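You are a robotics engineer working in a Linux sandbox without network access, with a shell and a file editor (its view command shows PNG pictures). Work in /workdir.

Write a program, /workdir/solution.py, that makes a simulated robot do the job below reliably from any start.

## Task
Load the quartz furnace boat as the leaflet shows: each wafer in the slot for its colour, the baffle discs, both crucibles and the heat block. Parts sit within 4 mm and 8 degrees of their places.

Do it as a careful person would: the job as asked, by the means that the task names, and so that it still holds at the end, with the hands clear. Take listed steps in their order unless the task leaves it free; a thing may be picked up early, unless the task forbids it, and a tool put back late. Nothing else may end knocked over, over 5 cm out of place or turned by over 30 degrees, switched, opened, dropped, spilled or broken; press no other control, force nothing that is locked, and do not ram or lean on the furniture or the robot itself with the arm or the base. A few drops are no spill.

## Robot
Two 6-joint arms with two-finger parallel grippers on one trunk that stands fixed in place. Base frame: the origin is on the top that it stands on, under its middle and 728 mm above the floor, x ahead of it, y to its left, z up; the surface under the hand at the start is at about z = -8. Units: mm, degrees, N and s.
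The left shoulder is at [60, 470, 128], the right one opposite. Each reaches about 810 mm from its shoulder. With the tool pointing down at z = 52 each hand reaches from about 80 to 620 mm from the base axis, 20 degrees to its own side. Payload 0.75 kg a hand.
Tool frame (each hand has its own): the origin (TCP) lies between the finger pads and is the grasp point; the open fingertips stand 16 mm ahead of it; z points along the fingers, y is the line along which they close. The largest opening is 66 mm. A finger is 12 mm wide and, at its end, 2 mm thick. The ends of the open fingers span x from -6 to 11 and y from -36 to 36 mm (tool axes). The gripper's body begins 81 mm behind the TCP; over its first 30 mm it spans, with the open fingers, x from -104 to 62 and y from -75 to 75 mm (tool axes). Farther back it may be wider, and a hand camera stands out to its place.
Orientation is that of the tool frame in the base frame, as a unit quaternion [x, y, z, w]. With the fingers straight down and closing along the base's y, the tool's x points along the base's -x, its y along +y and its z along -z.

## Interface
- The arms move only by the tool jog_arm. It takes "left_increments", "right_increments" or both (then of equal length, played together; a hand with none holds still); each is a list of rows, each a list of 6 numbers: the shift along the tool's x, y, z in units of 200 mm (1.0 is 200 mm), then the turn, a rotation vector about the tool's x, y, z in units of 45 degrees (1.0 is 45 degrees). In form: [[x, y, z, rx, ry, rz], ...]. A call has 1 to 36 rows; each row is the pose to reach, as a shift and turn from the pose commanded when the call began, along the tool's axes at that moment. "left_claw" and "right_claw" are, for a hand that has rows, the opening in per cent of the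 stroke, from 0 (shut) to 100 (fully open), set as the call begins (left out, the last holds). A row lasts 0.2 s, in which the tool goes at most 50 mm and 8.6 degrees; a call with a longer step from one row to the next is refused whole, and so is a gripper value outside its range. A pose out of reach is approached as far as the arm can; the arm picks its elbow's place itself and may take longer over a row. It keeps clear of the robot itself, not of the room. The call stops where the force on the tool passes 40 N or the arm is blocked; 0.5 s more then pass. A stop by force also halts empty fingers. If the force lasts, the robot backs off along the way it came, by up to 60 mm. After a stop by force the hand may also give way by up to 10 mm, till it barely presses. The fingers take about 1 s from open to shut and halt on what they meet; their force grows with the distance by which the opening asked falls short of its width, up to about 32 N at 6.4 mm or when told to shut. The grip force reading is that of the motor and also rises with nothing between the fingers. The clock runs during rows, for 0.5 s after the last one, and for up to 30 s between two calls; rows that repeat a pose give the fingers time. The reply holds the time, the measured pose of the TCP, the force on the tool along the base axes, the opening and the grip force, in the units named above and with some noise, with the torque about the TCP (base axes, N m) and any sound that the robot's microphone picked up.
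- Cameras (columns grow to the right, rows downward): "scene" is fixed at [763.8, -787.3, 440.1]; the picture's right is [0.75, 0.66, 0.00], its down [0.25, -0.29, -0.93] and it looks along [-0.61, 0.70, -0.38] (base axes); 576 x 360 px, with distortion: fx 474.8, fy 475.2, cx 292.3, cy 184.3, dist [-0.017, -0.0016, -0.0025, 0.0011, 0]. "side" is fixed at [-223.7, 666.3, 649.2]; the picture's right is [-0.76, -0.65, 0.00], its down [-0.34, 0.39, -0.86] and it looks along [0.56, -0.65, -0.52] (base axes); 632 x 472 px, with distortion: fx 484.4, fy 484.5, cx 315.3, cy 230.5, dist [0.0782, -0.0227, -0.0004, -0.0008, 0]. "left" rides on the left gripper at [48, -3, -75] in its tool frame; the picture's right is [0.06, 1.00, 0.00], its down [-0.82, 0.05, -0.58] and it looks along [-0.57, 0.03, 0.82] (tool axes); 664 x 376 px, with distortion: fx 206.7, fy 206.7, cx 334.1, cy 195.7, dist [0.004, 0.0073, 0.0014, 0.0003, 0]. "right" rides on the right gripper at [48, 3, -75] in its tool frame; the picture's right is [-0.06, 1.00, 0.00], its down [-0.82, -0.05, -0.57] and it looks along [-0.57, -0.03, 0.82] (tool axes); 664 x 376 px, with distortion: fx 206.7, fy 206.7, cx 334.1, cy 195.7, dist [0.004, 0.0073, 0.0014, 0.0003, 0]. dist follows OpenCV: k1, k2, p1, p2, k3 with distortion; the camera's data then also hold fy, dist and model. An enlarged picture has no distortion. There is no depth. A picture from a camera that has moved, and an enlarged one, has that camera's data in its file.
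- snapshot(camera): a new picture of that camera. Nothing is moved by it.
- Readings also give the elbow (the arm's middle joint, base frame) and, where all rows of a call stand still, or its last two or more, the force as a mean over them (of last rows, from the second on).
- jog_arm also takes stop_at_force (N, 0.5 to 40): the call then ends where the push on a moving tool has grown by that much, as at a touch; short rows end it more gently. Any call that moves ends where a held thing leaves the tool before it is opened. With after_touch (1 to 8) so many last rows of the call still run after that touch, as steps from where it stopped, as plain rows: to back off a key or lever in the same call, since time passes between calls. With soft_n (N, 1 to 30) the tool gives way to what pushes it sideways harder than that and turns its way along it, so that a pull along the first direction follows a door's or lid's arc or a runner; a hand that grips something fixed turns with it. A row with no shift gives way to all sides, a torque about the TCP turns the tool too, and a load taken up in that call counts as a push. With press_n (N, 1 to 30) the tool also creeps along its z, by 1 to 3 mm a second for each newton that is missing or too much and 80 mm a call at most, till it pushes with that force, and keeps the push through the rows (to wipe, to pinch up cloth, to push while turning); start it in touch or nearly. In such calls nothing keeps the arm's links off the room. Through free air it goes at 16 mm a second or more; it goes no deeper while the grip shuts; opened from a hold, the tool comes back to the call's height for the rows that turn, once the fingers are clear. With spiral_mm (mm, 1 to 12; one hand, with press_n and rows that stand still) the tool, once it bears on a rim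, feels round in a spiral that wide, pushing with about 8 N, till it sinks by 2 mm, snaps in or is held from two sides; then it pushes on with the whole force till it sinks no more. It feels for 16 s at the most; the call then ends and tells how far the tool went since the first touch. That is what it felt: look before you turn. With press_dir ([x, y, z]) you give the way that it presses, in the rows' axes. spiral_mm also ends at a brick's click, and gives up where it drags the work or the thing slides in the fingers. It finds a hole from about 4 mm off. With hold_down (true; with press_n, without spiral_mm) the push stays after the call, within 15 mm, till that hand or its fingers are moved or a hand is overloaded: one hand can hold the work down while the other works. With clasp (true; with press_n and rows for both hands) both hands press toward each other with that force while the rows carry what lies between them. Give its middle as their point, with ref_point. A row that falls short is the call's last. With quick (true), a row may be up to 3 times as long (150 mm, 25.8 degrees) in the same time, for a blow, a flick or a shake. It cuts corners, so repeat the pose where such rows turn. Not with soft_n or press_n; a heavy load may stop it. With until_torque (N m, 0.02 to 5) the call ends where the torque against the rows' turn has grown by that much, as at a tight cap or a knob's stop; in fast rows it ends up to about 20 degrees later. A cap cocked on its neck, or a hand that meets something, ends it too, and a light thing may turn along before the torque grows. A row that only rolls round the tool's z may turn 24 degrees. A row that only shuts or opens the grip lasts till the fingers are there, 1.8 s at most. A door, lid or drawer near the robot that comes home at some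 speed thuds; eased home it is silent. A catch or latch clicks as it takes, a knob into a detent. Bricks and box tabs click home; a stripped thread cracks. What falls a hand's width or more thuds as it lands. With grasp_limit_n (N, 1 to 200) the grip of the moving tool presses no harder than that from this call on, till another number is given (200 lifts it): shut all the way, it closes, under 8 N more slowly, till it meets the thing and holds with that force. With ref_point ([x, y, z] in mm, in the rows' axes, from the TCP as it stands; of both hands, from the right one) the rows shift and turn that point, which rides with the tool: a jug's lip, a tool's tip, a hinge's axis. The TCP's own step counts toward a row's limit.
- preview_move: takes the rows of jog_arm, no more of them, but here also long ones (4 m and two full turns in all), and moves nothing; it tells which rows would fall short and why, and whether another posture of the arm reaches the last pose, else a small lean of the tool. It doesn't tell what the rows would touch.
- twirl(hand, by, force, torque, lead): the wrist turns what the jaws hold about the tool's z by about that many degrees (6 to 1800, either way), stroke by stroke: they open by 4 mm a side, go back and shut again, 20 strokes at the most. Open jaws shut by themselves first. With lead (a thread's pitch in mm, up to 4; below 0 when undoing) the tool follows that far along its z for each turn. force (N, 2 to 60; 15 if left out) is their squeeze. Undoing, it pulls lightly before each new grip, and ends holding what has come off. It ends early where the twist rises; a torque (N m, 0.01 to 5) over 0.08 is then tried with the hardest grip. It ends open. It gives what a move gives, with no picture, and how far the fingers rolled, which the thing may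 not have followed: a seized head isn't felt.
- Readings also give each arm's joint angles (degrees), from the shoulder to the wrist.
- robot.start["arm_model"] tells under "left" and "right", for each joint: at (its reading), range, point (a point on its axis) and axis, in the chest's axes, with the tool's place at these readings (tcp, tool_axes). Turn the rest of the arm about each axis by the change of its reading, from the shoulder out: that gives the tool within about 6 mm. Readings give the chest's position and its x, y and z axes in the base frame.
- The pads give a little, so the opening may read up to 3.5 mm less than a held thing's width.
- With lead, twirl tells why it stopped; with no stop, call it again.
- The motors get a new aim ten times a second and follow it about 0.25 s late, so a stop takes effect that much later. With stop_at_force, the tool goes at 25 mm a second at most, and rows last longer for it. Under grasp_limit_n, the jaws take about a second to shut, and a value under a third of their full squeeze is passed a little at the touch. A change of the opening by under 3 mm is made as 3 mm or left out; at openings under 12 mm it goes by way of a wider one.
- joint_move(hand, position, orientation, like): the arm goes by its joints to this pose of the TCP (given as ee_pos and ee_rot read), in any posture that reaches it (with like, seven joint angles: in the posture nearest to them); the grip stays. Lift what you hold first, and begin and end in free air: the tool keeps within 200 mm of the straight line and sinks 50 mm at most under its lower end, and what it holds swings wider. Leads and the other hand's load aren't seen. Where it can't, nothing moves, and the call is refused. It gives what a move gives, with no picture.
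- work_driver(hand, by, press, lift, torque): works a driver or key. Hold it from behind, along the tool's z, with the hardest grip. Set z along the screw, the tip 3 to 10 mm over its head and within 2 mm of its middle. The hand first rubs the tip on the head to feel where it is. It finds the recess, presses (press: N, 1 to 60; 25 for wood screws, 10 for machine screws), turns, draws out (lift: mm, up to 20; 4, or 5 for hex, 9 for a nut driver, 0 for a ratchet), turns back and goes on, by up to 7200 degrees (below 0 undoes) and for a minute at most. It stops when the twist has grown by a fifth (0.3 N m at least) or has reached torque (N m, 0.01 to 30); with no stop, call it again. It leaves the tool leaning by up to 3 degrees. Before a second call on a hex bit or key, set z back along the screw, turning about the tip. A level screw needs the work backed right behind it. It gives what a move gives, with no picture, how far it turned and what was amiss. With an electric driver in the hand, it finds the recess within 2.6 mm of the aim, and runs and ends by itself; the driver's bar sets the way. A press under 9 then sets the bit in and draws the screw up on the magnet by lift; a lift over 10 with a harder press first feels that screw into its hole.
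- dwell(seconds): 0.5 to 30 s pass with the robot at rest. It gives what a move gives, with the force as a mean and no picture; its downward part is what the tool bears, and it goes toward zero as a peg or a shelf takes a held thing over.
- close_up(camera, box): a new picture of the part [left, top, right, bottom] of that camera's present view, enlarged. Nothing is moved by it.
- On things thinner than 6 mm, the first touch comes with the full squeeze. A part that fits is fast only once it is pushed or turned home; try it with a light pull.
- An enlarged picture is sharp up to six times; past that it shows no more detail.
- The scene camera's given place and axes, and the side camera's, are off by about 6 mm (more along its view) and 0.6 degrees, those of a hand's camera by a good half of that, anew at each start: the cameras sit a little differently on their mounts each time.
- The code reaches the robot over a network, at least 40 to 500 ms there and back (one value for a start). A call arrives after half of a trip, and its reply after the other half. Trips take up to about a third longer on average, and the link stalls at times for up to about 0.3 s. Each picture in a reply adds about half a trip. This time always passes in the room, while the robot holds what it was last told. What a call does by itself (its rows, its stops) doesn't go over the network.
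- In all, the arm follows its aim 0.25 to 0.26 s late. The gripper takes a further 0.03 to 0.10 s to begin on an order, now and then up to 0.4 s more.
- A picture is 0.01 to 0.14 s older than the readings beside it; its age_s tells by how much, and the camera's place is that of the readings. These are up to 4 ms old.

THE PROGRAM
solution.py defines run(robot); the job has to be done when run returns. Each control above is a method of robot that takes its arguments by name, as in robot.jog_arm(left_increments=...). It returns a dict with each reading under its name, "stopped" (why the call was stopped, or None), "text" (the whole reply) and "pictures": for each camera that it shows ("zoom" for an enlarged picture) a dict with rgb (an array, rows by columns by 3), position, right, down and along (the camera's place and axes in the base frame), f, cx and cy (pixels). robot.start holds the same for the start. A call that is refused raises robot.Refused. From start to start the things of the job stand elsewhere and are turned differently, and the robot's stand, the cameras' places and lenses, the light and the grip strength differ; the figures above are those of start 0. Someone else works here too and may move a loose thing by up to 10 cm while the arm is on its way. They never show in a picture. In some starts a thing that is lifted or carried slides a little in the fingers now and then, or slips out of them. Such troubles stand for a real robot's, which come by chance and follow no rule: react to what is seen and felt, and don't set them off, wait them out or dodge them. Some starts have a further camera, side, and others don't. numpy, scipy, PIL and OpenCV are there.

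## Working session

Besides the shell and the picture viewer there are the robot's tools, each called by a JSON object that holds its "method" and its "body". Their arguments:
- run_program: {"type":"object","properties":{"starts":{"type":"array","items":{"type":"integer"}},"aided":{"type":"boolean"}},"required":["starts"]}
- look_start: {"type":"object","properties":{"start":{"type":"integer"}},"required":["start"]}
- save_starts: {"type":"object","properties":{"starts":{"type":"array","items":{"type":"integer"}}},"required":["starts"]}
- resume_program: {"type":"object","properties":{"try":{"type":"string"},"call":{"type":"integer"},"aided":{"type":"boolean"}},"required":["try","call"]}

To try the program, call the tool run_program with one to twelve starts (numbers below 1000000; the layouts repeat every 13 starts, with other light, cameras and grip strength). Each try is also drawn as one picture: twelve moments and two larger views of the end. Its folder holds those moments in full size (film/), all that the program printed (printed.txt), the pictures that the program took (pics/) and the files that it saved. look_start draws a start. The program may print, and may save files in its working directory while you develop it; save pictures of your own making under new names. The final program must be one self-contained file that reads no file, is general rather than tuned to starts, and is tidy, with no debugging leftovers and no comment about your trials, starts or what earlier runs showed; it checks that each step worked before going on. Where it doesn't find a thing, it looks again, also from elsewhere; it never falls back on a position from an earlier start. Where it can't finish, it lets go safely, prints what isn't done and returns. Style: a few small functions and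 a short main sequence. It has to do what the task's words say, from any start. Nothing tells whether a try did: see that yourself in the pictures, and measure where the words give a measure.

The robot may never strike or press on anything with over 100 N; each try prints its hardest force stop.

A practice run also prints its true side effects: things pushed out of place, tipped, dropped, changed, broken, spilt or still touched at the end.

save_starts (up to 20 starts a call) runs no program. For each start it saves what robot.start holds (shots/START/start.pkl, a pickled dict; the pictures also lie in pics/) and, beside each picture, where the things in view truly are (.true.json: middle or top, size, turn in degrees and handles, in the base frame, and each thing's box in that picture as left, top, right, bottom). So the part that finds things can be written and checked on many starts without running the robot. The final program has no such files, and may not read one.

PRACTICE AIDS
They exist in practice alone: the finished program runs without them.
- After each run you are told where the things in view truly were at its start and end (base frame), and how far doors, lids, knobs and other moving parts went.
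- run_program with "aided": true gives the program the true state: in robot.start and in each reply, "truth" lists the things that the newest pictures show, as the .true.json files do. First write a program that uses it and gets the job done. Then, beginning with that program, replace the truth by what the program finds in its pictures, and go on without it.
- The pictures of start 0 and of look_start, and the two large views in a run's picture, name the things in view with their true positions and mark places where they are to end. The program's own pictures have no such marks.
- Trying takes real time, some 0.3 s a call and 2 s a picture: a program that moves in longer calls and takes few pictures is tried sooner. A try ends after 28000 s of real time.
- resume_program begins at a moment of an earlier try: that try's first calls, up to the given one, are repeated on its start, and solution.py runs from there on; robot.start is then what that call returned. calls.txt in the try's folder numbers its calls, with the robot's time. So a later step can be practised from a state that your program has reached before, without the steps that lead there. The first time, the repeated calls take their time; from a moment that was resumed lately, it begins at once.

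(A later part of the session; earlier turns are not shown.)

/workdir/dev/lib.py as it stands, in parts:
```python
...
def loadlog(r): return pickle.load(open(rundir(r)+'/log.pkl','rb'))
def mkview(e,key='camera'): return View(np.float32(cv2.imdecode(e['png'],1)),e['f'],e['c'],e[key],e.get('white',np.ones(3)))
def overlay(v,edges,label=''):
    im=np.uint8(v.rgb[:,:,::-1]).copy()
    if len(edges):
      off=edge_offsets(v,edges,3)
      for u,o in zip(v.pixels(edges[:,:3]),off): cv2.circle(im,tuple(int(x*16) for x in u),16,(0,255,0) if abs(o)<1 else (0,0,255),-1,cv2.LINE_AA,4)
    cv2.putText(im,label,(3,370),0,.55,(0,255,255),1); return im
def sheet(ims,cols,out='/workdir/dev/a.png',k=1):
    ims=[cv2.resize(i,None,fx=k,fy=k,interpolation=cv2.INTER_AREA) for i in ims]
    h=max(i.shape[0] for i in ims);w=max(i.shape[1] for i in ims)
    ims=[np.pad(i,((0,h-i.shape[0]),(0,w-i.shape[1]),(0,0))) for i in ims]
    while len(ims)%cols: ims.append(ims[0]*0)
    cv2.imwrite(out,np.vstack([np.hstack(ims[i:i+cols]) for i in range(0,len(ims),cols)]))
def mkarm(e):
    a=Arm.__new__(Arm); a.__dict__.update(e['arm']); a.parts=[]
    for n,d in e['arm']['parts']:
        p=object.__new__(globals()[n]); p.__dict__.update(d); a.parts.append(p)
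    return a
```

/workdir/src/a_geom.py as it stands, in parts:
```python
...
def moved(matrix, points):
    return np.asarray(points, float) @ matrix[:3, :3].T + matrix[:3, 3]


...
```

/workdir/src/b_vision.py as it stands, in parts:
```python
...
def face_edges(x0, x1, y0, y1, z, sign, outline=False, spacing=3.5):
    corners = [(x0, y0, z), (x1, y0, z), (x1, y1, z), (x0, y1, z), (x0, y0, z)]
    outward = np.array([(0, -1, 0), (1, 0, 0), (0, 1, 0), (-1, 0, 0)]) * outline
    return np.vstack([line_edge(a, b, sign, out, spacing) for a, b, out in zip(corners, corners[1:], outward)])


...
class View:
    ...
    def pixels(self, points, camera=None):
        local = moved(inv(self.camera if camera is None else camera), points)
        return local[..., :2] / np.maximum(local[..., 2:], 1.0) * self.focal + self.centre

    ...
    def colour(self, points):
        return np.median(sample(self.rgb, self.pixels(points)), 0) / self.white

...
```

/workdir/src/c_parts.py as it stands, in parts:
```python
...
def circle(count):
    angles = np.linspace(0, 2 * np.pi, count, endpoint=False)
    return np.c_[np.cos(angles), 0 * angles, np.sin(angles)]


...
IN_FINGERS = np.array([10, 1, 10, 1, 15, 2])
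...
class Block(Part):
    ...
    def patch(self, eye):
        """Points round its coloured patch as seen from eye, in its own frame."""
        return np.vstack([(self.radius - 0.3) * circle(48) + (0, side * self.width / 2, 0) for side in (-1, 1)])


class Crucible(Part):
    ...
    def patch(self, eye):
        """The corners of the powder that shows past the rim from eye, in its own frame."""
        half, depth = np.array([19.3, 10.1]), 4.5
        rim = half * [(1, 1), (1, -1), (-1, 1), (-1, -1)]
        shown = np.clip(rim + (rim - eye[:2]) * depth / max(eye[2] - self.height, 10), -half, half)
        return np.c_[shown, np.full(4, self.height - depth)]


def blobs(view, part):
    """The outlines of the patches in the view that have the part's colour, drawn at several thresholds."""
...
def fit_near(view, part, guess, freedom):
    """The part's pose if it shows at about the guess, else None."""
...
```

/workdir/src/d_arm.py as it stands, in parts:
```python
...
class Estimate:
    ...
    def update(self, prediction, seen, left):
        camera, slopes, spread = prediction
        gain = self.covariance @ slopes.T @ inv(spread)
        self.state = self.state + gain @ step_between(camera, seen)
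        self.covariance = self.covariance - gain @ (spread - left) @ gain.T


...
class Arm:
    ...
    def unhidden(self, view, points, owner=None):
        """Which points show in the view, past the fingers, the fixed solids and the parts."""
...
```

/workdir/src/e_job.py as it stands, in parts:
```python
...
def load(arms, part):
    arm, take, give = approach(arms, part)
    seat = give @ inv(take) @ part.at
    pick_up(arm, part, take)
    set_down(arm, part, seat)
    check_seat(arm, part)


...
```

{"method": "run_program", "body": {"starts": [0,2,4,9], "aided": true}}

```text
start 0: the program ran to its end; ended at 733 s after 376 calls; force stops 0; side effects: fb plug is still touched; picture: runs/012_start0/film.png
truly, at the start (base frame, mm): coated wafer middle [220.0, 155.0, 27.0], turned 2.0 degrees; dummy wafer middle [250.0, 156.0, 27.0], turned 2.0 degrees; baffle disc middle [280.0, 158.0, 27.0], turned 2.0 degrees; coated wafer middle [310.0, 159.0, 27.0], turned 2.0 degrees; coated wafer middle [340.0, 160.0, 27.0], turned 2.0 degrees; coated wafer middle [245.0, -454.0, 27.0], turned 2.0 degrees; coated wafer middle [274.0, -453.0, 27.0], turned 2.0 degrees; baffle disc middle [304.0, -452.0, 27.0], turned 2.0 degrees; coated wafer middle [334.0, -451.0, 27.0], turned 2.0 degrees; dummy wafer middle [364.0, -450.0, 27.0], turned 2.0 degrees; sulfur crucible middle [426.0, -138.0, 3.0], turned 95.0 degrees; oxide crucible middle [85.0, 117.0, 3.0], turned -79.0 degrees; heat block middle [214.0, -302.0, 15.0], turned 83.0 degrees; gun chimney middle [249.0, 567.0, 87.0], turned -88.0 degrees; ground shield middle [249.0, 567.0, 47.0], turned -88.0 degrees; eroded target middle [246.0, 396.0, 20.0], turned -88.0 degrees
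truly, at the end (base frame, mm): coated wafer middle [308.0, -150.0, 33.0], turned 92.0 degrees; dummy wafer middle [312.0, -261.0, 33.0], turned -88.0 degrees; baffle disc middle [305.0, -84.0, 33.0], turned -88.0 degrees; coated wafer middle [310.0, -217.0, 33.0], turned -88.0 degrees; coated wafer middle [308.0, -173.0, 33.0], turned -88.0 degrees; coated wafer middle [309.0, -195.0, 33.0], turned 92.0 degrees; coated wafer middle [307.0, -129.0, 33.0], turned 91.0 degrees; baffle disc middle [313.0, -282.0, 33.0], turned -88.0 degrees; coated wafer middle [311.0, -239.0, 33.0], turned 92.0 degrees; dummy wafer middle [306.0, -107.0, 33.0], turned 92.0 degrees; sulfur crucible middle [301.0, 17.0, 18.0], turned -89.0 degrees; oxide crucible middle [303.0, -36.0, 15.0], turned 93.0 degrees; heat block middle [216.0, -301.0, 46.0], turned 83.0 degrees; quartz boat middle [307.0, -147.0, 15.0], turned -88.0 degrees; gun chimney middle [249.0, 567.0, 87.0], turned -88.0 degrees; ground shield middle [249.0, 567.0, 47.0], turned -88.0 degrees
 load
    set_down(arm, part, seat)
    ~~~~~~~~^^^^^^^^^^^^^^^^^
  File "solution.py", line 905, in set_down
    arm.travel(at_carry_height(over_seat(arm.view(), 0)))
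                               ~~~~~~~~~^^^^^^^^^^^^^^^
  File "solution.py", line 902, in over_seat
    check_hold(view, part)
    ~~~~~~~~~~^^^^^^^^^^^^
  File "solution.py", line 999, in check_hold
    try: return _check_hold(view, part)
                ~~~~~~~~~~~^^^^^^^^^^^^
  File "solution.py", line 896, in check_hold
    raise Trouble("it does not show in the fingers")
<run_path>.Trouble: it does not show in the fingers

start 2: the program ran to its end; ended at 339 s after 218 calls; force stops 1, the hardest at 41 N; side effects: fb disc9 is still touched; picture: runs/012_start2/film.png
truly, at the start (base frame, mm): coated wafer middle [196.0, 229.0, 33.0], turned 0.0 degrees; dummy wafer middle [226.0, 229.0, 33.0], turned 0.0 degrees; baffle disc middle [256.0, 229.0, 33.0], turned 0.0 degrees; coated wafer middle [286.0, 229.0, 33.0], turned 0.0 degrees; coated wafer middle [316.0, 229.0, 33.0], turned 0.0 degrees; coated wafer middle [196.0, -381.0, 33.0], turned 0.0 degrees; coated wafer middle [226.0, -381.0, 33.0], turned 0.0 degrees; baffle disc middle [256.0, -381.0, 33.0], turned 0.0 degrees; coated wafer middle [286.0, -381.0, 33.0], turned 0.0 degrees; dummy wafer middle [316.0, -381.0, 33.0], turned 0.0 degrees; sulfur crucible middle [410.0, 138.0, 9.0], turned -54.0 degrees; oxide crucible middle [63.0, -82.0, 9.0], turned 90.0 degrees; heat block middle [156.0, -54.0, 22.0], turned 78.0 degrees; quartz boat middle [271.0, -76.0, 21.0], turned -90.0 degrees; furnace boat leaflet middle [538.0, -179.0, 131.0], turned -75.0 degrees
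truly, at the end (base frame, mm): coated wafer middle [271.0, -80.0, 39.0], turned -90.0 degrees; dummy wafer middle [271.0, -189.0, 39.0], turned -90.0 degrees; baffle disc middle [256.0, 229.0, 33.0], turned 0.0 degrees; coated wafer middle [271.0, -57.0, 39.0], turned -91.0 degrees; coated wafer middle [271.0, -123.0, 39.0], turned -90.0 degrees; coated wafer middle [271.0, -102.0, 39.0], turned 90.0 degrees; coated wafer middle [271.0, -145.0, 39.0], turned 90.0 degrees; baffle disc middle [271.0, -35.0, 55.0], turned -90.0 degrees; coated wafer middle [271.0, -168.0, 39.0], turned -90.0 degrees; dummy wafer middle [316.0, -381.0, 33.0], turned 0.0 degrees; sulfur crucible middle [410.0, 138.0, 9.0], turned -54.0 degrees; oxide crucible middle [63.0, -82.0, 9.0], turned 90.0 degrees; heat block middle [156.0, -54.0, 22.0], turned 78.0 degrees; quartz boat middle [271.0, -76.0, 21.0], turned -90.0 degrees; gun chimney middle [240.0, 639.0, 93.0], turned -90.0 degrees; ground shield middle [240.0, 639.0, 54.0], turned -90.0 degrees
   ~~~~~~~~~~~^^^^^^
  File "solution.py", line 606, in follow
    self.jog(commands[first:first + 36])
    ~~~~~~~~^^^^^^^^^^^^^^^^^^^^^^^^^^^^
  File "solution.py", line 591, in jog
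    self.finish(commands[-1], self.robot.jog_arm(**order))
    ~~~~~~~~~~~^^^^^^^^^^^^^^^^^^^^^^^^^^^^^^^^^^^^^^^^^^^
  File "solution.py", line 582, in finish
    raise Trouble(f"the {self.side} arm {reply['stopped']}")
<run_path>.Trouble: the right arm stopped in row 2 (right hand): the force on the tool passed its limit at 41 N (the readings are from after the stop); the commanded pose is now the measured one

start 4: the program ran to its end; ended at 544 s after 368 calls; force stops 0; side effects: fb plug is still touched; picture: runs/012_start4/film.png
truly, at the start (base frame, mm): coated wafer middle [201.0, 220.0, 29.0], turned 7.0 degrees; dummy wafer middle [231.0, 223.0, 29.0], turned 7.0 degrees; baffle disc middle [260.0, 227.0, 29.0], turned 7.0 degrees; coated wafer middle [290.0, 231.0, 29.0], turned 7.0 degrees; coated wafer middle [320.0, 235.0, 29.0], turned 7.0 degrees; coated wafer middle [278.0, -386.0, 29.0], turned 7.0 degrees; coated wafer middle [308.0, -382.0, 29.0], turned 7.0 degrees; baffle disc middle [337.0, -378.0, 29.0], turned 7.0 degrees; coated wafer middle [367.0, -374.0, 29.0], turned 7.0 degrees; dummy wafer middle [397.0, -370.0, 29.0], turned 7.0 degrees; sulfur crucible middle [412.0, 190.0, 5.0], turned 117.0 degrees; oxide crucible middle [444.0, 49.0, 5.0], turned -86.0 degrees; heat block middle [477.0, -164.0, 18.0], turned 0.0 degrees; quartz boat middle [314.0, -74.0, 17.0], turned -83.0 degrees; furnace boat leaflet middle [659.0, -127.0, 127.0], turned -79.0 degrees
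truly, at the end (base frame, mm): coated wafer middle [314.0, -78.0, 35.0], turned -83.0 degrees; dummy wafer middle [309.0, -34.0, 35.0], turned 97.0 degrees; baffle disc middle [306.0, -12.0, 35.0], turned 97.0 degrees; coated wafer middle [323.0, -143.0, 35.0], turned -83.0 degrees; coated wafer middle [320.0, -121.0, 35.0], turned -83.0 degrees; coated wafer middle [317.0, -99.0, 35.0], turned -83.0 degrees; coated wafer middle [311.0, -56.0, 35.0], turned -83.0 degrees; baffle disc middle [331.0, -208.0, 35.0], turned 97.0 degrees; coated wafer middle [325.0, -165.0, 35.0], turned 97.0 degrees; dummy wafer middle [328.0, -187.0, 35.0], turned -83.0 degrees; sulfur crucible middle [292.0, 91.0, 17.0], turned 97.0 degrees; oxide crucible middle [299.0, 36.0, 17.0], turned -82.0 degrees; heat block middle [476.0, -168.0, 41.0], turned 0.0 degrees; furnace boat leaflet middle [659.0, -127.0, 127.0], turned -79.0 degrees; quartz boat middle [314.0, -73.0, 17.0], turned -83.0 degrees; eroded target middle [205.0, 462.0, 22.0], turned -83.0 degrees
 load
    set_down(arm, part, seat)
    ~~~~~~~~^^^^^^^^^^^^^^^^^
  File "solution.py", line 905, in set_down
    arm.travel(at_carry_height(over_seat(arm.view(), 0)))
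                               ~~~~~~~~~^^^^^^^^^^^^^^^
  File "solution.py", line 902, in over_seat
    check_hold(view, part)
    ~~~~~~~~~~^^^^^^^^^^^^
  File "solution.py", line 999, in check_hold
    try: return _check_hold(view, part)
                ~~~~~~~~~~~^^^^^^^^^^^^
  File "solution.py", line 896, in check_hold
    raise Trouble("it does not show in the fingers")
<run_path>.Trouble: it does not show in the fingers

start 9: the program ran to its end; ended at 171 s after 106 calls; force stops 0; side effects: none; picture: runs/012_start9/film.png
truly, at the start (base frame, mm): coated wafer middle [231.0, 129.0, 27.0], turned -4.0 degrees; dummy wafer middle [261.0, 127.0, 27.0], turned -4.0 degrees; baffle disc middle [291.0, 125.0, 27.0], turned -4.0 degrees; coated wafer middle [321.0, 123.0, 27.0], turned -4.0 degrees; coated wafer middle [351.0, 121.0, 27.0], turned -4.0 degrees; coated wafer middle [192.0, -480.0, 27.0], turned -4.0 degrees; coated wafer middle [222.0, -482.0, 27.0], turned -4.0 degrees; baffle disc middle [252.0, -484.0, 27.0], turned -4.0 degrees; coated wafer middle [282.0, -485.0, 27.0], turned -4.0 degrees; dummy wafer middle [312.0, -487.0, 27.0], turned -4.0 degrees; sulfur crucible middle [154.0, -167.0, 3.0], turned 109.0 degrees; oxide crucible middle [351.0, -253.0, 3.0], turned 133.0 degrees; heat block middle [395.0, -337.0, 15.0], turned -119.0 degrees; gun chimney middle [303.0, 535.0, 87.0], turned -94.0 degrees; ground shield middle [303.0, 535.0, 47.0], turned -94.0 degrees; eroded target middle [282.0, 366.0, 20.0], turned -94.0 degrees
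truly, at the end (base frame, mm): coated wafer middle [231.0, 129.0, 27.0], turned -4.0 degrees; dummy wafer middle [261.0, 127.0, 27.0], turned -4.0 degrees; baffle disc middle [291.0, 125.0, 27.0], turned -4.0 degrees; coated wafer middle [282.0, -250.0, 33.0], turned -94.0 degrees; coated wafer middle [284.0, -228.0, 33.0], turned -94.0 degrees; coated wafer middle [192.0, -480.0, 27.0], turned -4.0 degrees; coated wafer middle [222.0, -482.0, 27.0], turned -4.0 degrees; baffle disc middle [252.0, -484.0, 27.0], turned -4.0 degrees; coated wafer middle [281.0, -272.0, 33.0], turned -94.0 degrees; dummy wafer middle [312.0, -487.0, 27.0], turned -4.0 degrees; sulfur crucible middle [154.0, -167.0, 3.0], turned 109.0 degrees; oxide crucible middle [351.0, -253.0, 3.0], turned 133.0 degrees; heat block middle [395.0, -337.0, 15.0], turned -119.0 degrees; gun chimney middle [303.0, 535.0, 87.0], turned -94.0 degrees; ground shield middle [303.0, 535.0, 47.0], turned -94.0 degrees; eroded target middle [282.0, 366.0, 20.0], turned -94.0 degrees
rst:first + 36])
    ~~~~~~~~^^^^^^^^^^^^^^^^^^^^^^^^^^^^
  File "solution.py", line 591, in jog
    self.finish(commands[-1], self.robot.jog_arm(**order))
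                              ~~~~~~~~~~~~~~~~~~^^^^^^^^^
  File "solution.py", line 965, in call
    rep = getattr(s.r, n)(**k); NOW[0] += 1; NOW[1] = rep.get('time_s', NOW[1]); s.last = rep
           ~~~~~~~~~~~~^^
Refused: row 4 steps farther than a row can; nothing moved
```

```bash
cd /workdir; grep -h "SEATED\|shows\|down\|plan" runs/012_start0/dev.txt | cut -c1-150 | grep -v "shows True" | sed -n '1,6p;25,50p'; echo; tail -n 60 runs/012_start2/dev.txt | grep "^\[" | tail -7 | cut -c1-170; grep -c "shows True" runs/012*/dev.txt;  grep -c "shows False" runs/012*/dev.txt; sed -n '/PART sulfur/,/PART heat/p' runs/012_start0/dev.txt | cut -c1-150
```

```text
[26 60s] plan coated wafer of slot 3 right [-90.   0.   0.] [0. 0. 0.]
[44 97s] down coated wafer of slot 3 [-0.68  0.16  0.39  0.1   0.14 -0.15] in_hand [-0.42  0.    6.71]
[48 104s] SEATED coated wafer of slot 3 [ 0.08 -0.07 -0.86  0.67 -0.   -0.22] True
[48 104s] plan coated wafer of slot 4 right [ 90. -40.  -0.] [0. 0. 0.]
[75 153s] down coated wafer of slot 4 [-0.57  0.04  0.08 -0.16 -0.02  0.24] in_hand [ 0.   -0.    6.13]
[79 161s] SEATED coated wafer of slot 4 [ 0.24  0.14 -1.44  0.65  0.    0.15] True
[231 454s] plan baffle disc of slot 1 right [90.  0.  0.] [0. 0. 0.]
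[252 493s] down baffle disc of slot 1 [ 0.22  0.39  2.94  0.21 -0.49 -0.06] in_hand [-0.28  0.    6.89]
[256 501s] SEATED baffle disc of slot 1 [ 0.06 -0.02  0.21 -0.56  0.   -0.36] True
[256 501s] plan baffle disc of slot 10 right [ 90. -35.   0.] [0. 0. 0.]
[277 543s] down baffle disc of slot 10 [-1.98  0.7   0.54  0.2  -0.06  0.04] in_hand [0.37 0.   5.52]
[281 550s] SEATED baffle disc of slot 10 [-0.19 -0.26  0.58 -0.16 -0.    0.03] True
[281 550s] plan oxide crucible left [-84.   5.   0.] [90.  5.  0.]
[323 630s] down oxide crucible [ 0.04 -1.03  1.54 -0.29  0.17 -0.18] in_hand [-0.09  0.03  1.1 ]
[326 634s] SEATED oxide crucible [ 0.91  0.12 -2.53  0.82  1.31  1.05] True
[326 634s] plan sulfur crucible right [-88.   0.   0.] [90.  0.  0.]
[363 706s] down sulfur crucible [-0.2  -0.19  1.11  0.07 -1.3  -0.96] in_hand [-0.9  -0.26  4.74]
[366 711s] SEATED sulfur crucible [ 0.59 -0.07 -2.48  0.11  5.33 -1.09] True
[366 711s] plan heat block right [170. -10.   0.] [0. 0. 0.]
    set_down(arm, part, seat)
  File "solution.py", line 905, in set_down

[212 332s] hold#111 [0. 0. 0. 0. 0. 0.]
[214 333s] match#112 fit 0.97 n 346 innov [-0.02 -0.01 -0.35 -0.07 -0.02  0.  ] maha 0.4 hand [ 0.55 39.79 76.2 ] cpu 0.2
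[214 333s] hold#113 [0. 0. 0. 0. 0. 0.]
[216 336s] match#114 fit 0.99 n 299 innov [ 0.08  0.12  0.14 -0.02 -0.02  0.01] maha 0.2 hand [ 0.28 41.38 63.69] cpu 0.2
[216 336s] hold#115 [0. 0. 0. 0. 0. 0.]
[218 339s] REPLY ['stops so far: 1, the hardest at 41 N', 'stopped in row 2 (right hand): the force on the tool passed its limit at 41 N (the readings are from after the 
[218 339s] Traceback (most recent call last):
runs/012_start0/dev.txt:12
runs/012_start2/dev.txt:7
runs/012_start4/dev.txt:12
runs/012_start9/dev.txt:3
runs/012_start0/dev.txt:0
runs/012_start2/dev.txt:0
runs/012_start4/dev.txt:0
runs/012_start9/dev.txt:0
[326 634s] PART sulfur crucible [119.68   4.51  10.86]
[326 634s] plan sulfur crucible right [-88.   0.   0.] [90.  0.  0.]
[331 653s] match#176 fit 0.92 n 119 innov [ 0.15  0.01 -0.58 -0.01  0.04 -0.04] maha 0.5 hand [119.42   4.08  92.66] cpu 0.1
[333 656s] match#177 fit 0.80 n 54 innov [-0.21 -0.33  0.76  0.03 -0.09 -0.17] maha 0.7 hand [117.63   3.14  43.6 ] cpu 0.1
[338 665s] hold#178 [-1.07  0.37 -3.5   0.13  1.92  0.84]
[341 678s] match#179 fit 1.00 n 110 innov [ 0.39  0.38 -0.55 -0.01  0.09  0.15] maha 0.8 hand [  0.62 163.81 122.35] cpu 0.1
[341 678s] hold#180 [ 0.23 -0.48 -0.02  0.01 -0.1   0.03]
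[343 680s] match#181 fit 0.97 n 95 innov [ 0.2  -0.55 -0.54  0.14  0.02 -0.01] maha 0.6 hand [  0.77 165.2   42.55] cpu 0.1
[343 680s] hold#182 [-0.    0.84  0.28 -0.07 -0.33  0.12]
[348 687s] match#183 fit 0.98 n 92 innov [-0.23 -0.08 -0.04  0.06 -0.02  0.02] maha 0.3 hand [ -1.42 163.53  35.05] cpu 0.1
[348 687s] hold#184 [-0.43 -0.42 -0.61  0.02  0.04 -0.03]
[351 690s] match#185 fit 0.99 n 94 innov [ 0.01  0.28  0.25  0.01  0.05 -0.03] maha 0.3 hand [ -1.02 165.78  41.32] cpu 0.1
[351 690s] hold#186 [ 0.08 -0.34 -0.49  0.05  0.51  0.07]
[356 697s] match#187 fit 0.98 n 92 innov [ 0.09  0.13 -0.25  0.03  0.03  0.02] maha 0.3 hand [  1.04 166.63  43.24] cpu 0.1
[356 697s] hold#188 [ 0.2   0.12  0.74 -0.03 -0.41 -0.1 ]
[361 703s] match#189 fit 0.98 n 93 innov [-0.07 -0.06 -0.05  0.02 -0.02 -0.  ] maha 0.1 hand [ -0.61 165.12  39.58] cpu 0.1
[361 703s] hold#190 [-0.09  0.17 -0.17 -0.03 -0.22  0.01]
[363 706s] match#191 fit 0.94 n 89 innov [ 0.12 -0.1   0.19  0.02  0.07  0.05] maha 0.3 hand [ -0.37 165.29  28.69] cpu 0.1
[363 706s] hold#192 [-0.06 -0.   -0.87  0.07 -1.39 -0.44]
[363 706s] down sulfur crucible [-0.2  -0.19  1.11  0.07 -1.3  -0.96] in_hand [-0.9  -0.26  4.74]
[366 711s] match#193 fit 0.98 n 113 innov [-0.43  0.27  0.06  0.04  0.02 -0.02] maha 0.6 hand [ -0.22 165.29  53.87] cpu 0.1
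[366 711s] shows True
[366 711s] SEATED sulfur crucible [ 0.59 -0.07 -2.48  0.11  5.33 -1.09] True
[366 711s] PART heat block [ -99.38 -151.92   22.42]
```

```bash
cd /workdir && cat >> dev/lib.py <<'EOF'
def mkpart(t):
    p=object.__new__(globals()[t[0]]); p.__dict__.update(t[1]); return p
def drawpart(im,v,p,at,col):
    u=v.pixels(moved(at,p.patch(moved(inv(at),v.eye)))); cv2.polylines(im,[cv2.convexHull(np.int32(u*16))],True,col,1,cv2.LINE_AA,4)
def holdpic(e):
    v=mkview(e); p=mkpart(e['part']); im=np.uint8(v.rgb[:,:,::-1]).copy()
    if not isinstance(p,Disc):
        drawpart(im,v,p,p.at,(255,0,0))
        for o in blobs(v,p): cv2.polylines(im,[np.int32(o)],True,(0,0,255),1)
        at=fit_near(v,p,p.at,IN_FINGERS)
        if at is not None: drawpart(im,v,p,at,(0,255,0))
    return im
EOF
cat > /tmp/d.py <<'EOF'
exec(open('/workdir/dev/lib.py').read())
ims=[]
for s in (0,4):
    L=loadlog('012_start%d'%s); H=[e for e in L if e['kind']=='hold']
    ims+=[holdpic(e)[:,130:534] for e in (H[-1],H[-4],H[-2])]
    i=[i for i,e in enumerate(L) if e is H[-2]][0]; ims.append(overlay(mkview(L[i+1]),np.float64(L[i+1]['edges']))[:,130:534])
sheet(ims,4)
EOF
python3 /tmp/d.py
```

```text
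(no output)
```

View /workdir/dev/a.png

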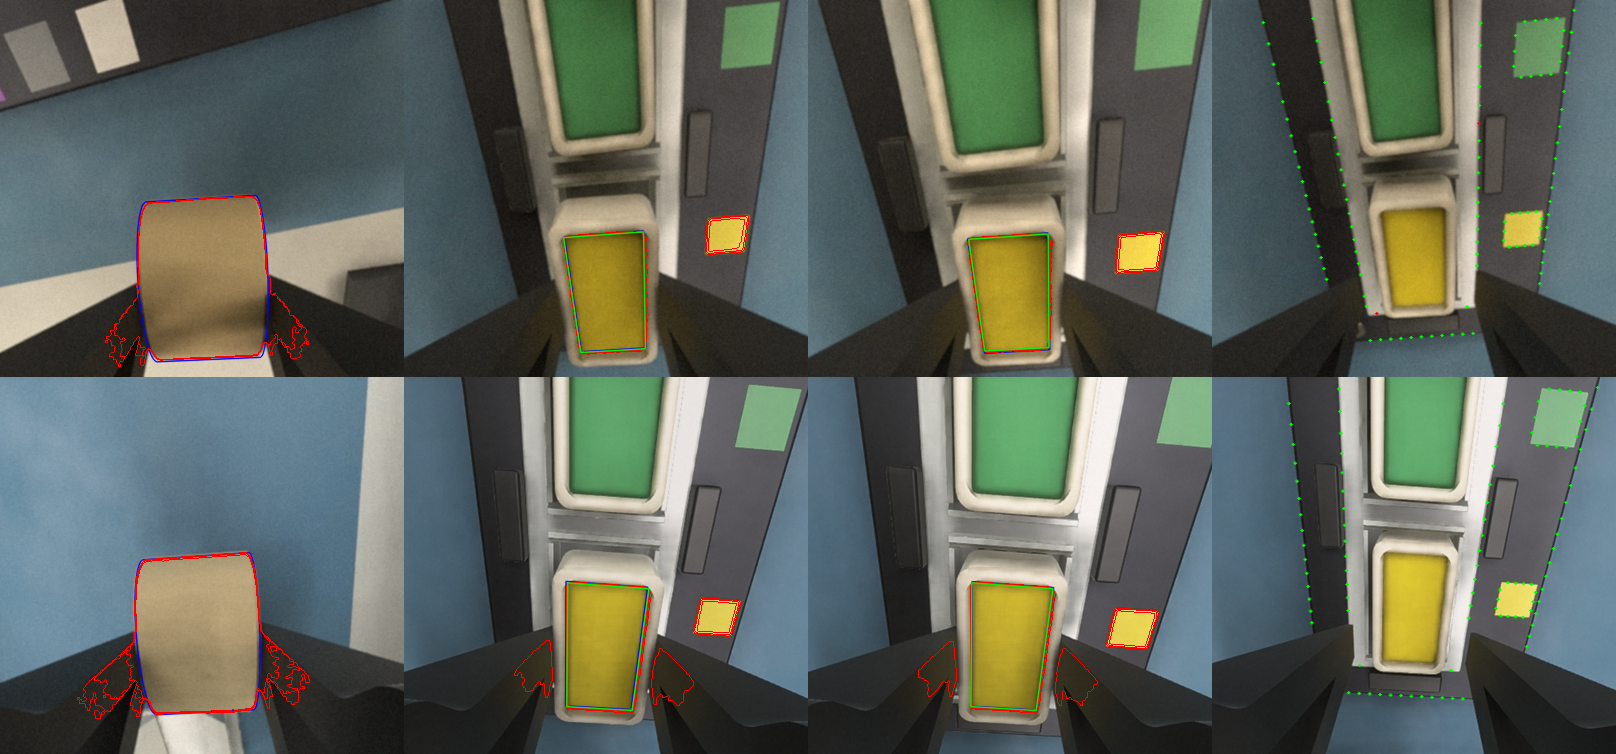

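```bash
cd /workdir && python3 - <<'EOF'
import cv2,glob,json
for f in sorted(glob.glob('runs/010_start0/pics/*zoom.png'))[:16]: print(cv2.imread(f).shape[:2],round(json.load(open(f[:-3]+'json'))['f']),end='; ')
EOF
cat > /tmp/d.py <<'EOF'
exec(open('/workdir/dev/lib.py').read())
ims=[]
for s in (0,4):
    L=loadlog('012_start%d'%s)
    for n in('oxi','sul'):
        H=[e for e in L if e['kind']=='hold' and e['part'][1]['name'][:3]==n]
        for e in (H[0],H[1]):
            v=mkview(e); p=mkpart(H[0]['part']); p.at=v.camera@inv(H[0]['camera'])@p.at
            im=cv2.resize(np.uint8(v.rgb[176:376,250:414,::-1]),None,fx=2.3,fy=2.3,interpolation=cv2.INTER_CUBIC)
            E=np.vstack([face_edges(-22,22,-13,13,11,0),face_edges(-19.5,19.5,-10.5,10.5,11,0),face_edges(-22,22,-13,13,-11,0)])
            for u in (v.pixels(moved(p.at,E[:,:3]))-[250,176]+.5)*2.3-.5: cv2.circle(im,tuple(int(x*16) for x in u),14,(0,0,255),-1,cv2.LINE_AA,4)
            ims.append(im)
sheet(ims,4)
EOF
python3 /tmp/d.py
```

```text
(377, 664) 478; (377, 664) 478; (377, 664) 209; (377, 664) 344; (377, 664) 209; (377, 664) 344; (377, 664) 344; (377, 664) 344; (377, 664) 344; (358, 576) 2053; (472, 632) 5727; (377, 664) 344; (377, 664) 344; (377, 664) 599; (358, 576) 2613; (472, 632) 5211; 
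```

View /workdir/dev/a.png

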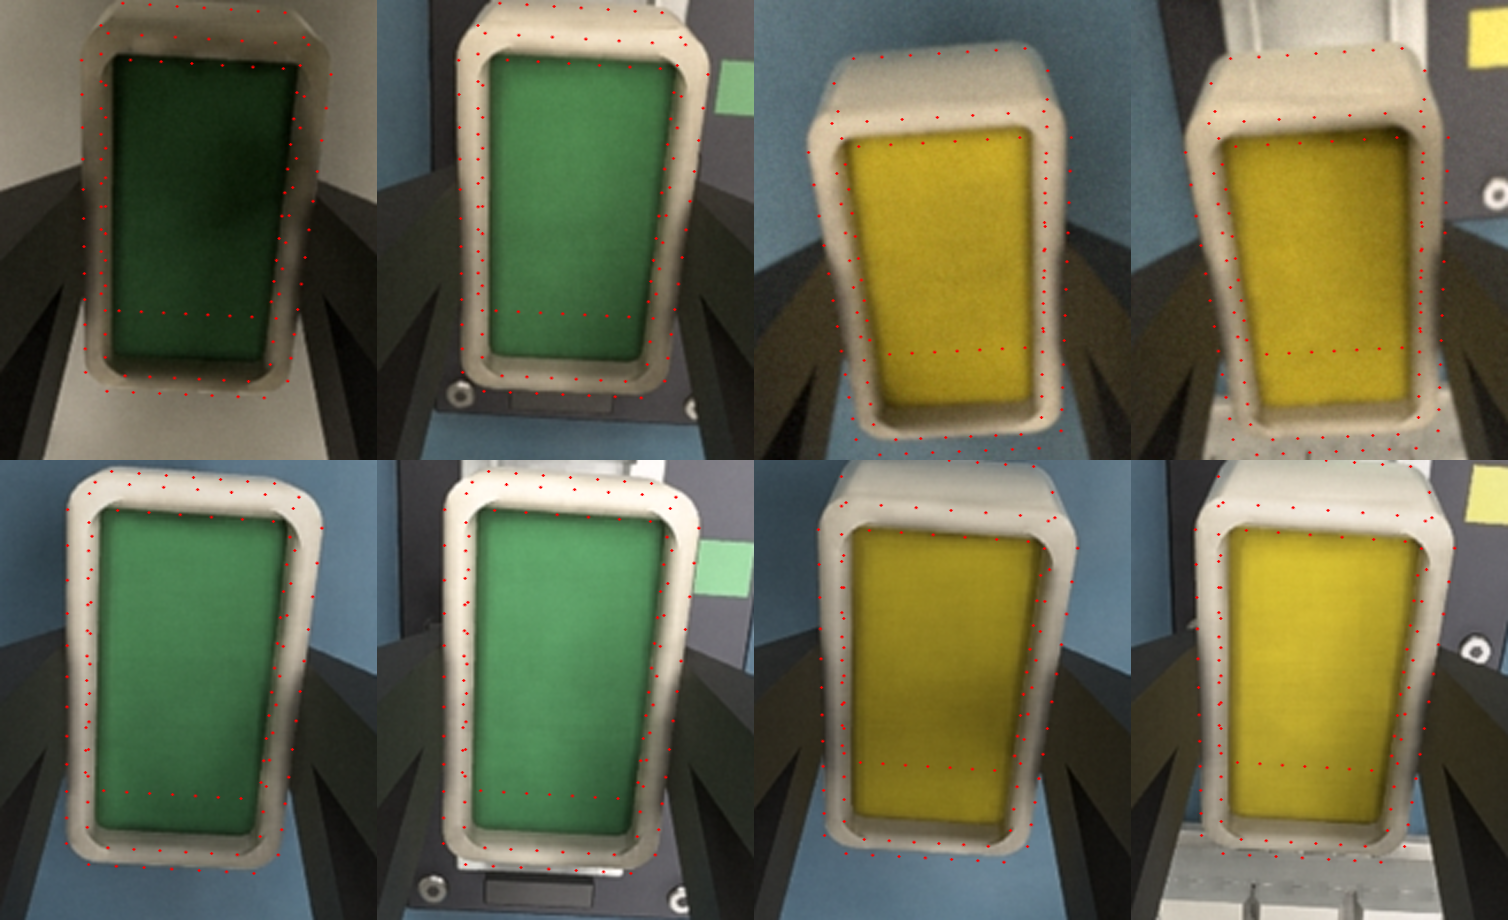

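```bash
cd /workdir && grep "^\[" runs/012_start9/dev.txt | tail -4 | cut -c1-200; grep -A14 Traceback runs/012_start9/dev.txt | grep -v "~~\|\^\^" | tail -6; cat > /tmp/d.py <<'EOF'
exec(open('/workdir/dev/lib.py').read())
ims=[]
for s in (0,2,4,9):
    L=loadlog('012_start%d'%s); F=[]
    for k,e in enumerate(L[4:6]):
        v=mkview(e); a=mkarm(e); im=np.uint8(v.rgb[:,:,::-1]).copy()
        for d in a.parts[5*k:5*k+5]:
            pts=moved(d.at,np.vstack([r*circle(30) for r in (6,11,15,18,21)])); pts=pts[a.unhidden(v,pts,d)]; F.append(v.colour(pts))
        u=v.pixels(a.parts[5*k+2].at[:3,3]).astype(int); ims.append(cv2.resize(im[max(0,u[1]-60):max(0,u[1]-60)+120,u[0]-110:u[0]+130],None,fx=1.6,fy=1.6))
    print(s,*['%d/%.2f/%.2f'%tuple(h) for h in cv2.cvtColor(np.float32(F)[None],cv2.COLOR_RGB2HSV)[0]])
sheet(ims,4)
EOF
python3 /tmp/d.py
```

```text
[96 162s] match#53 fit 0.96 n 152 innov [ 0.44  0.24 -0.35 -0.01  0.04  0.05] maha 0.5 hand [ -74.83 -279.46   59.13] cpu 0.1
[98 164s] match#54 fit 0.95 n 146 innov [-0.17  0.02 -0.04  0.03 -0.1  -0.06] maha 0.4 hand [ -75.25 -283.33   54.55] cpu 0.1
[105 171s] hold#55 [ 0.  0.  0.  0.  0. -0.]
[105 171s] Traceback (most recent call last):
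  File "solution.py", line 936, in load
    set_down(arm, part, seat)
  File "solution.py", line 905, in set_down
    arm.travel(at_carry_height(over_seat(arm.view(), 0)))
  File "solution.py", line 631, in travel
    self.go(at_carry_height(self.hand), at_carry_height(goal), goal)
0 36/0.67/0.48 227/0.47/0.47 23/0.11/0.57 298/0.24/0.43 24/0.05/0.55 282/0.31/0.81 253/0.03/0.50 30/0.06/0.77 223/0.63/0.68 38/0.69/0.75
2 37/0.59/0.42 224/0.48/0.44 28/0.09/0.48 297/0.21/0.39 52/0.07/0.52 276/0.30/0.70 242/0.01/0.42 29/0.06/0.66 225/0.59/0.61 39/0.69/0.68
4 37/0.65/0.42 225/0.47/0.47 20/0.09/0.51 288/0.29/0.38 11/0.01/0.48 278/0.39/0.89 269/0.02/0.51 22/0.06/0.88 224/0.62/0.78 38/0.69/0.88
9 37/0.62/0.50 227/0.45/0.51 26/0.11/0.57 296/0.22/0.45 56/0.04/0.60 280/0.28/0.81 257/0.05/0.50 24/0.05/0.76 224/0.61/0.68 38/0.68/0.73
```

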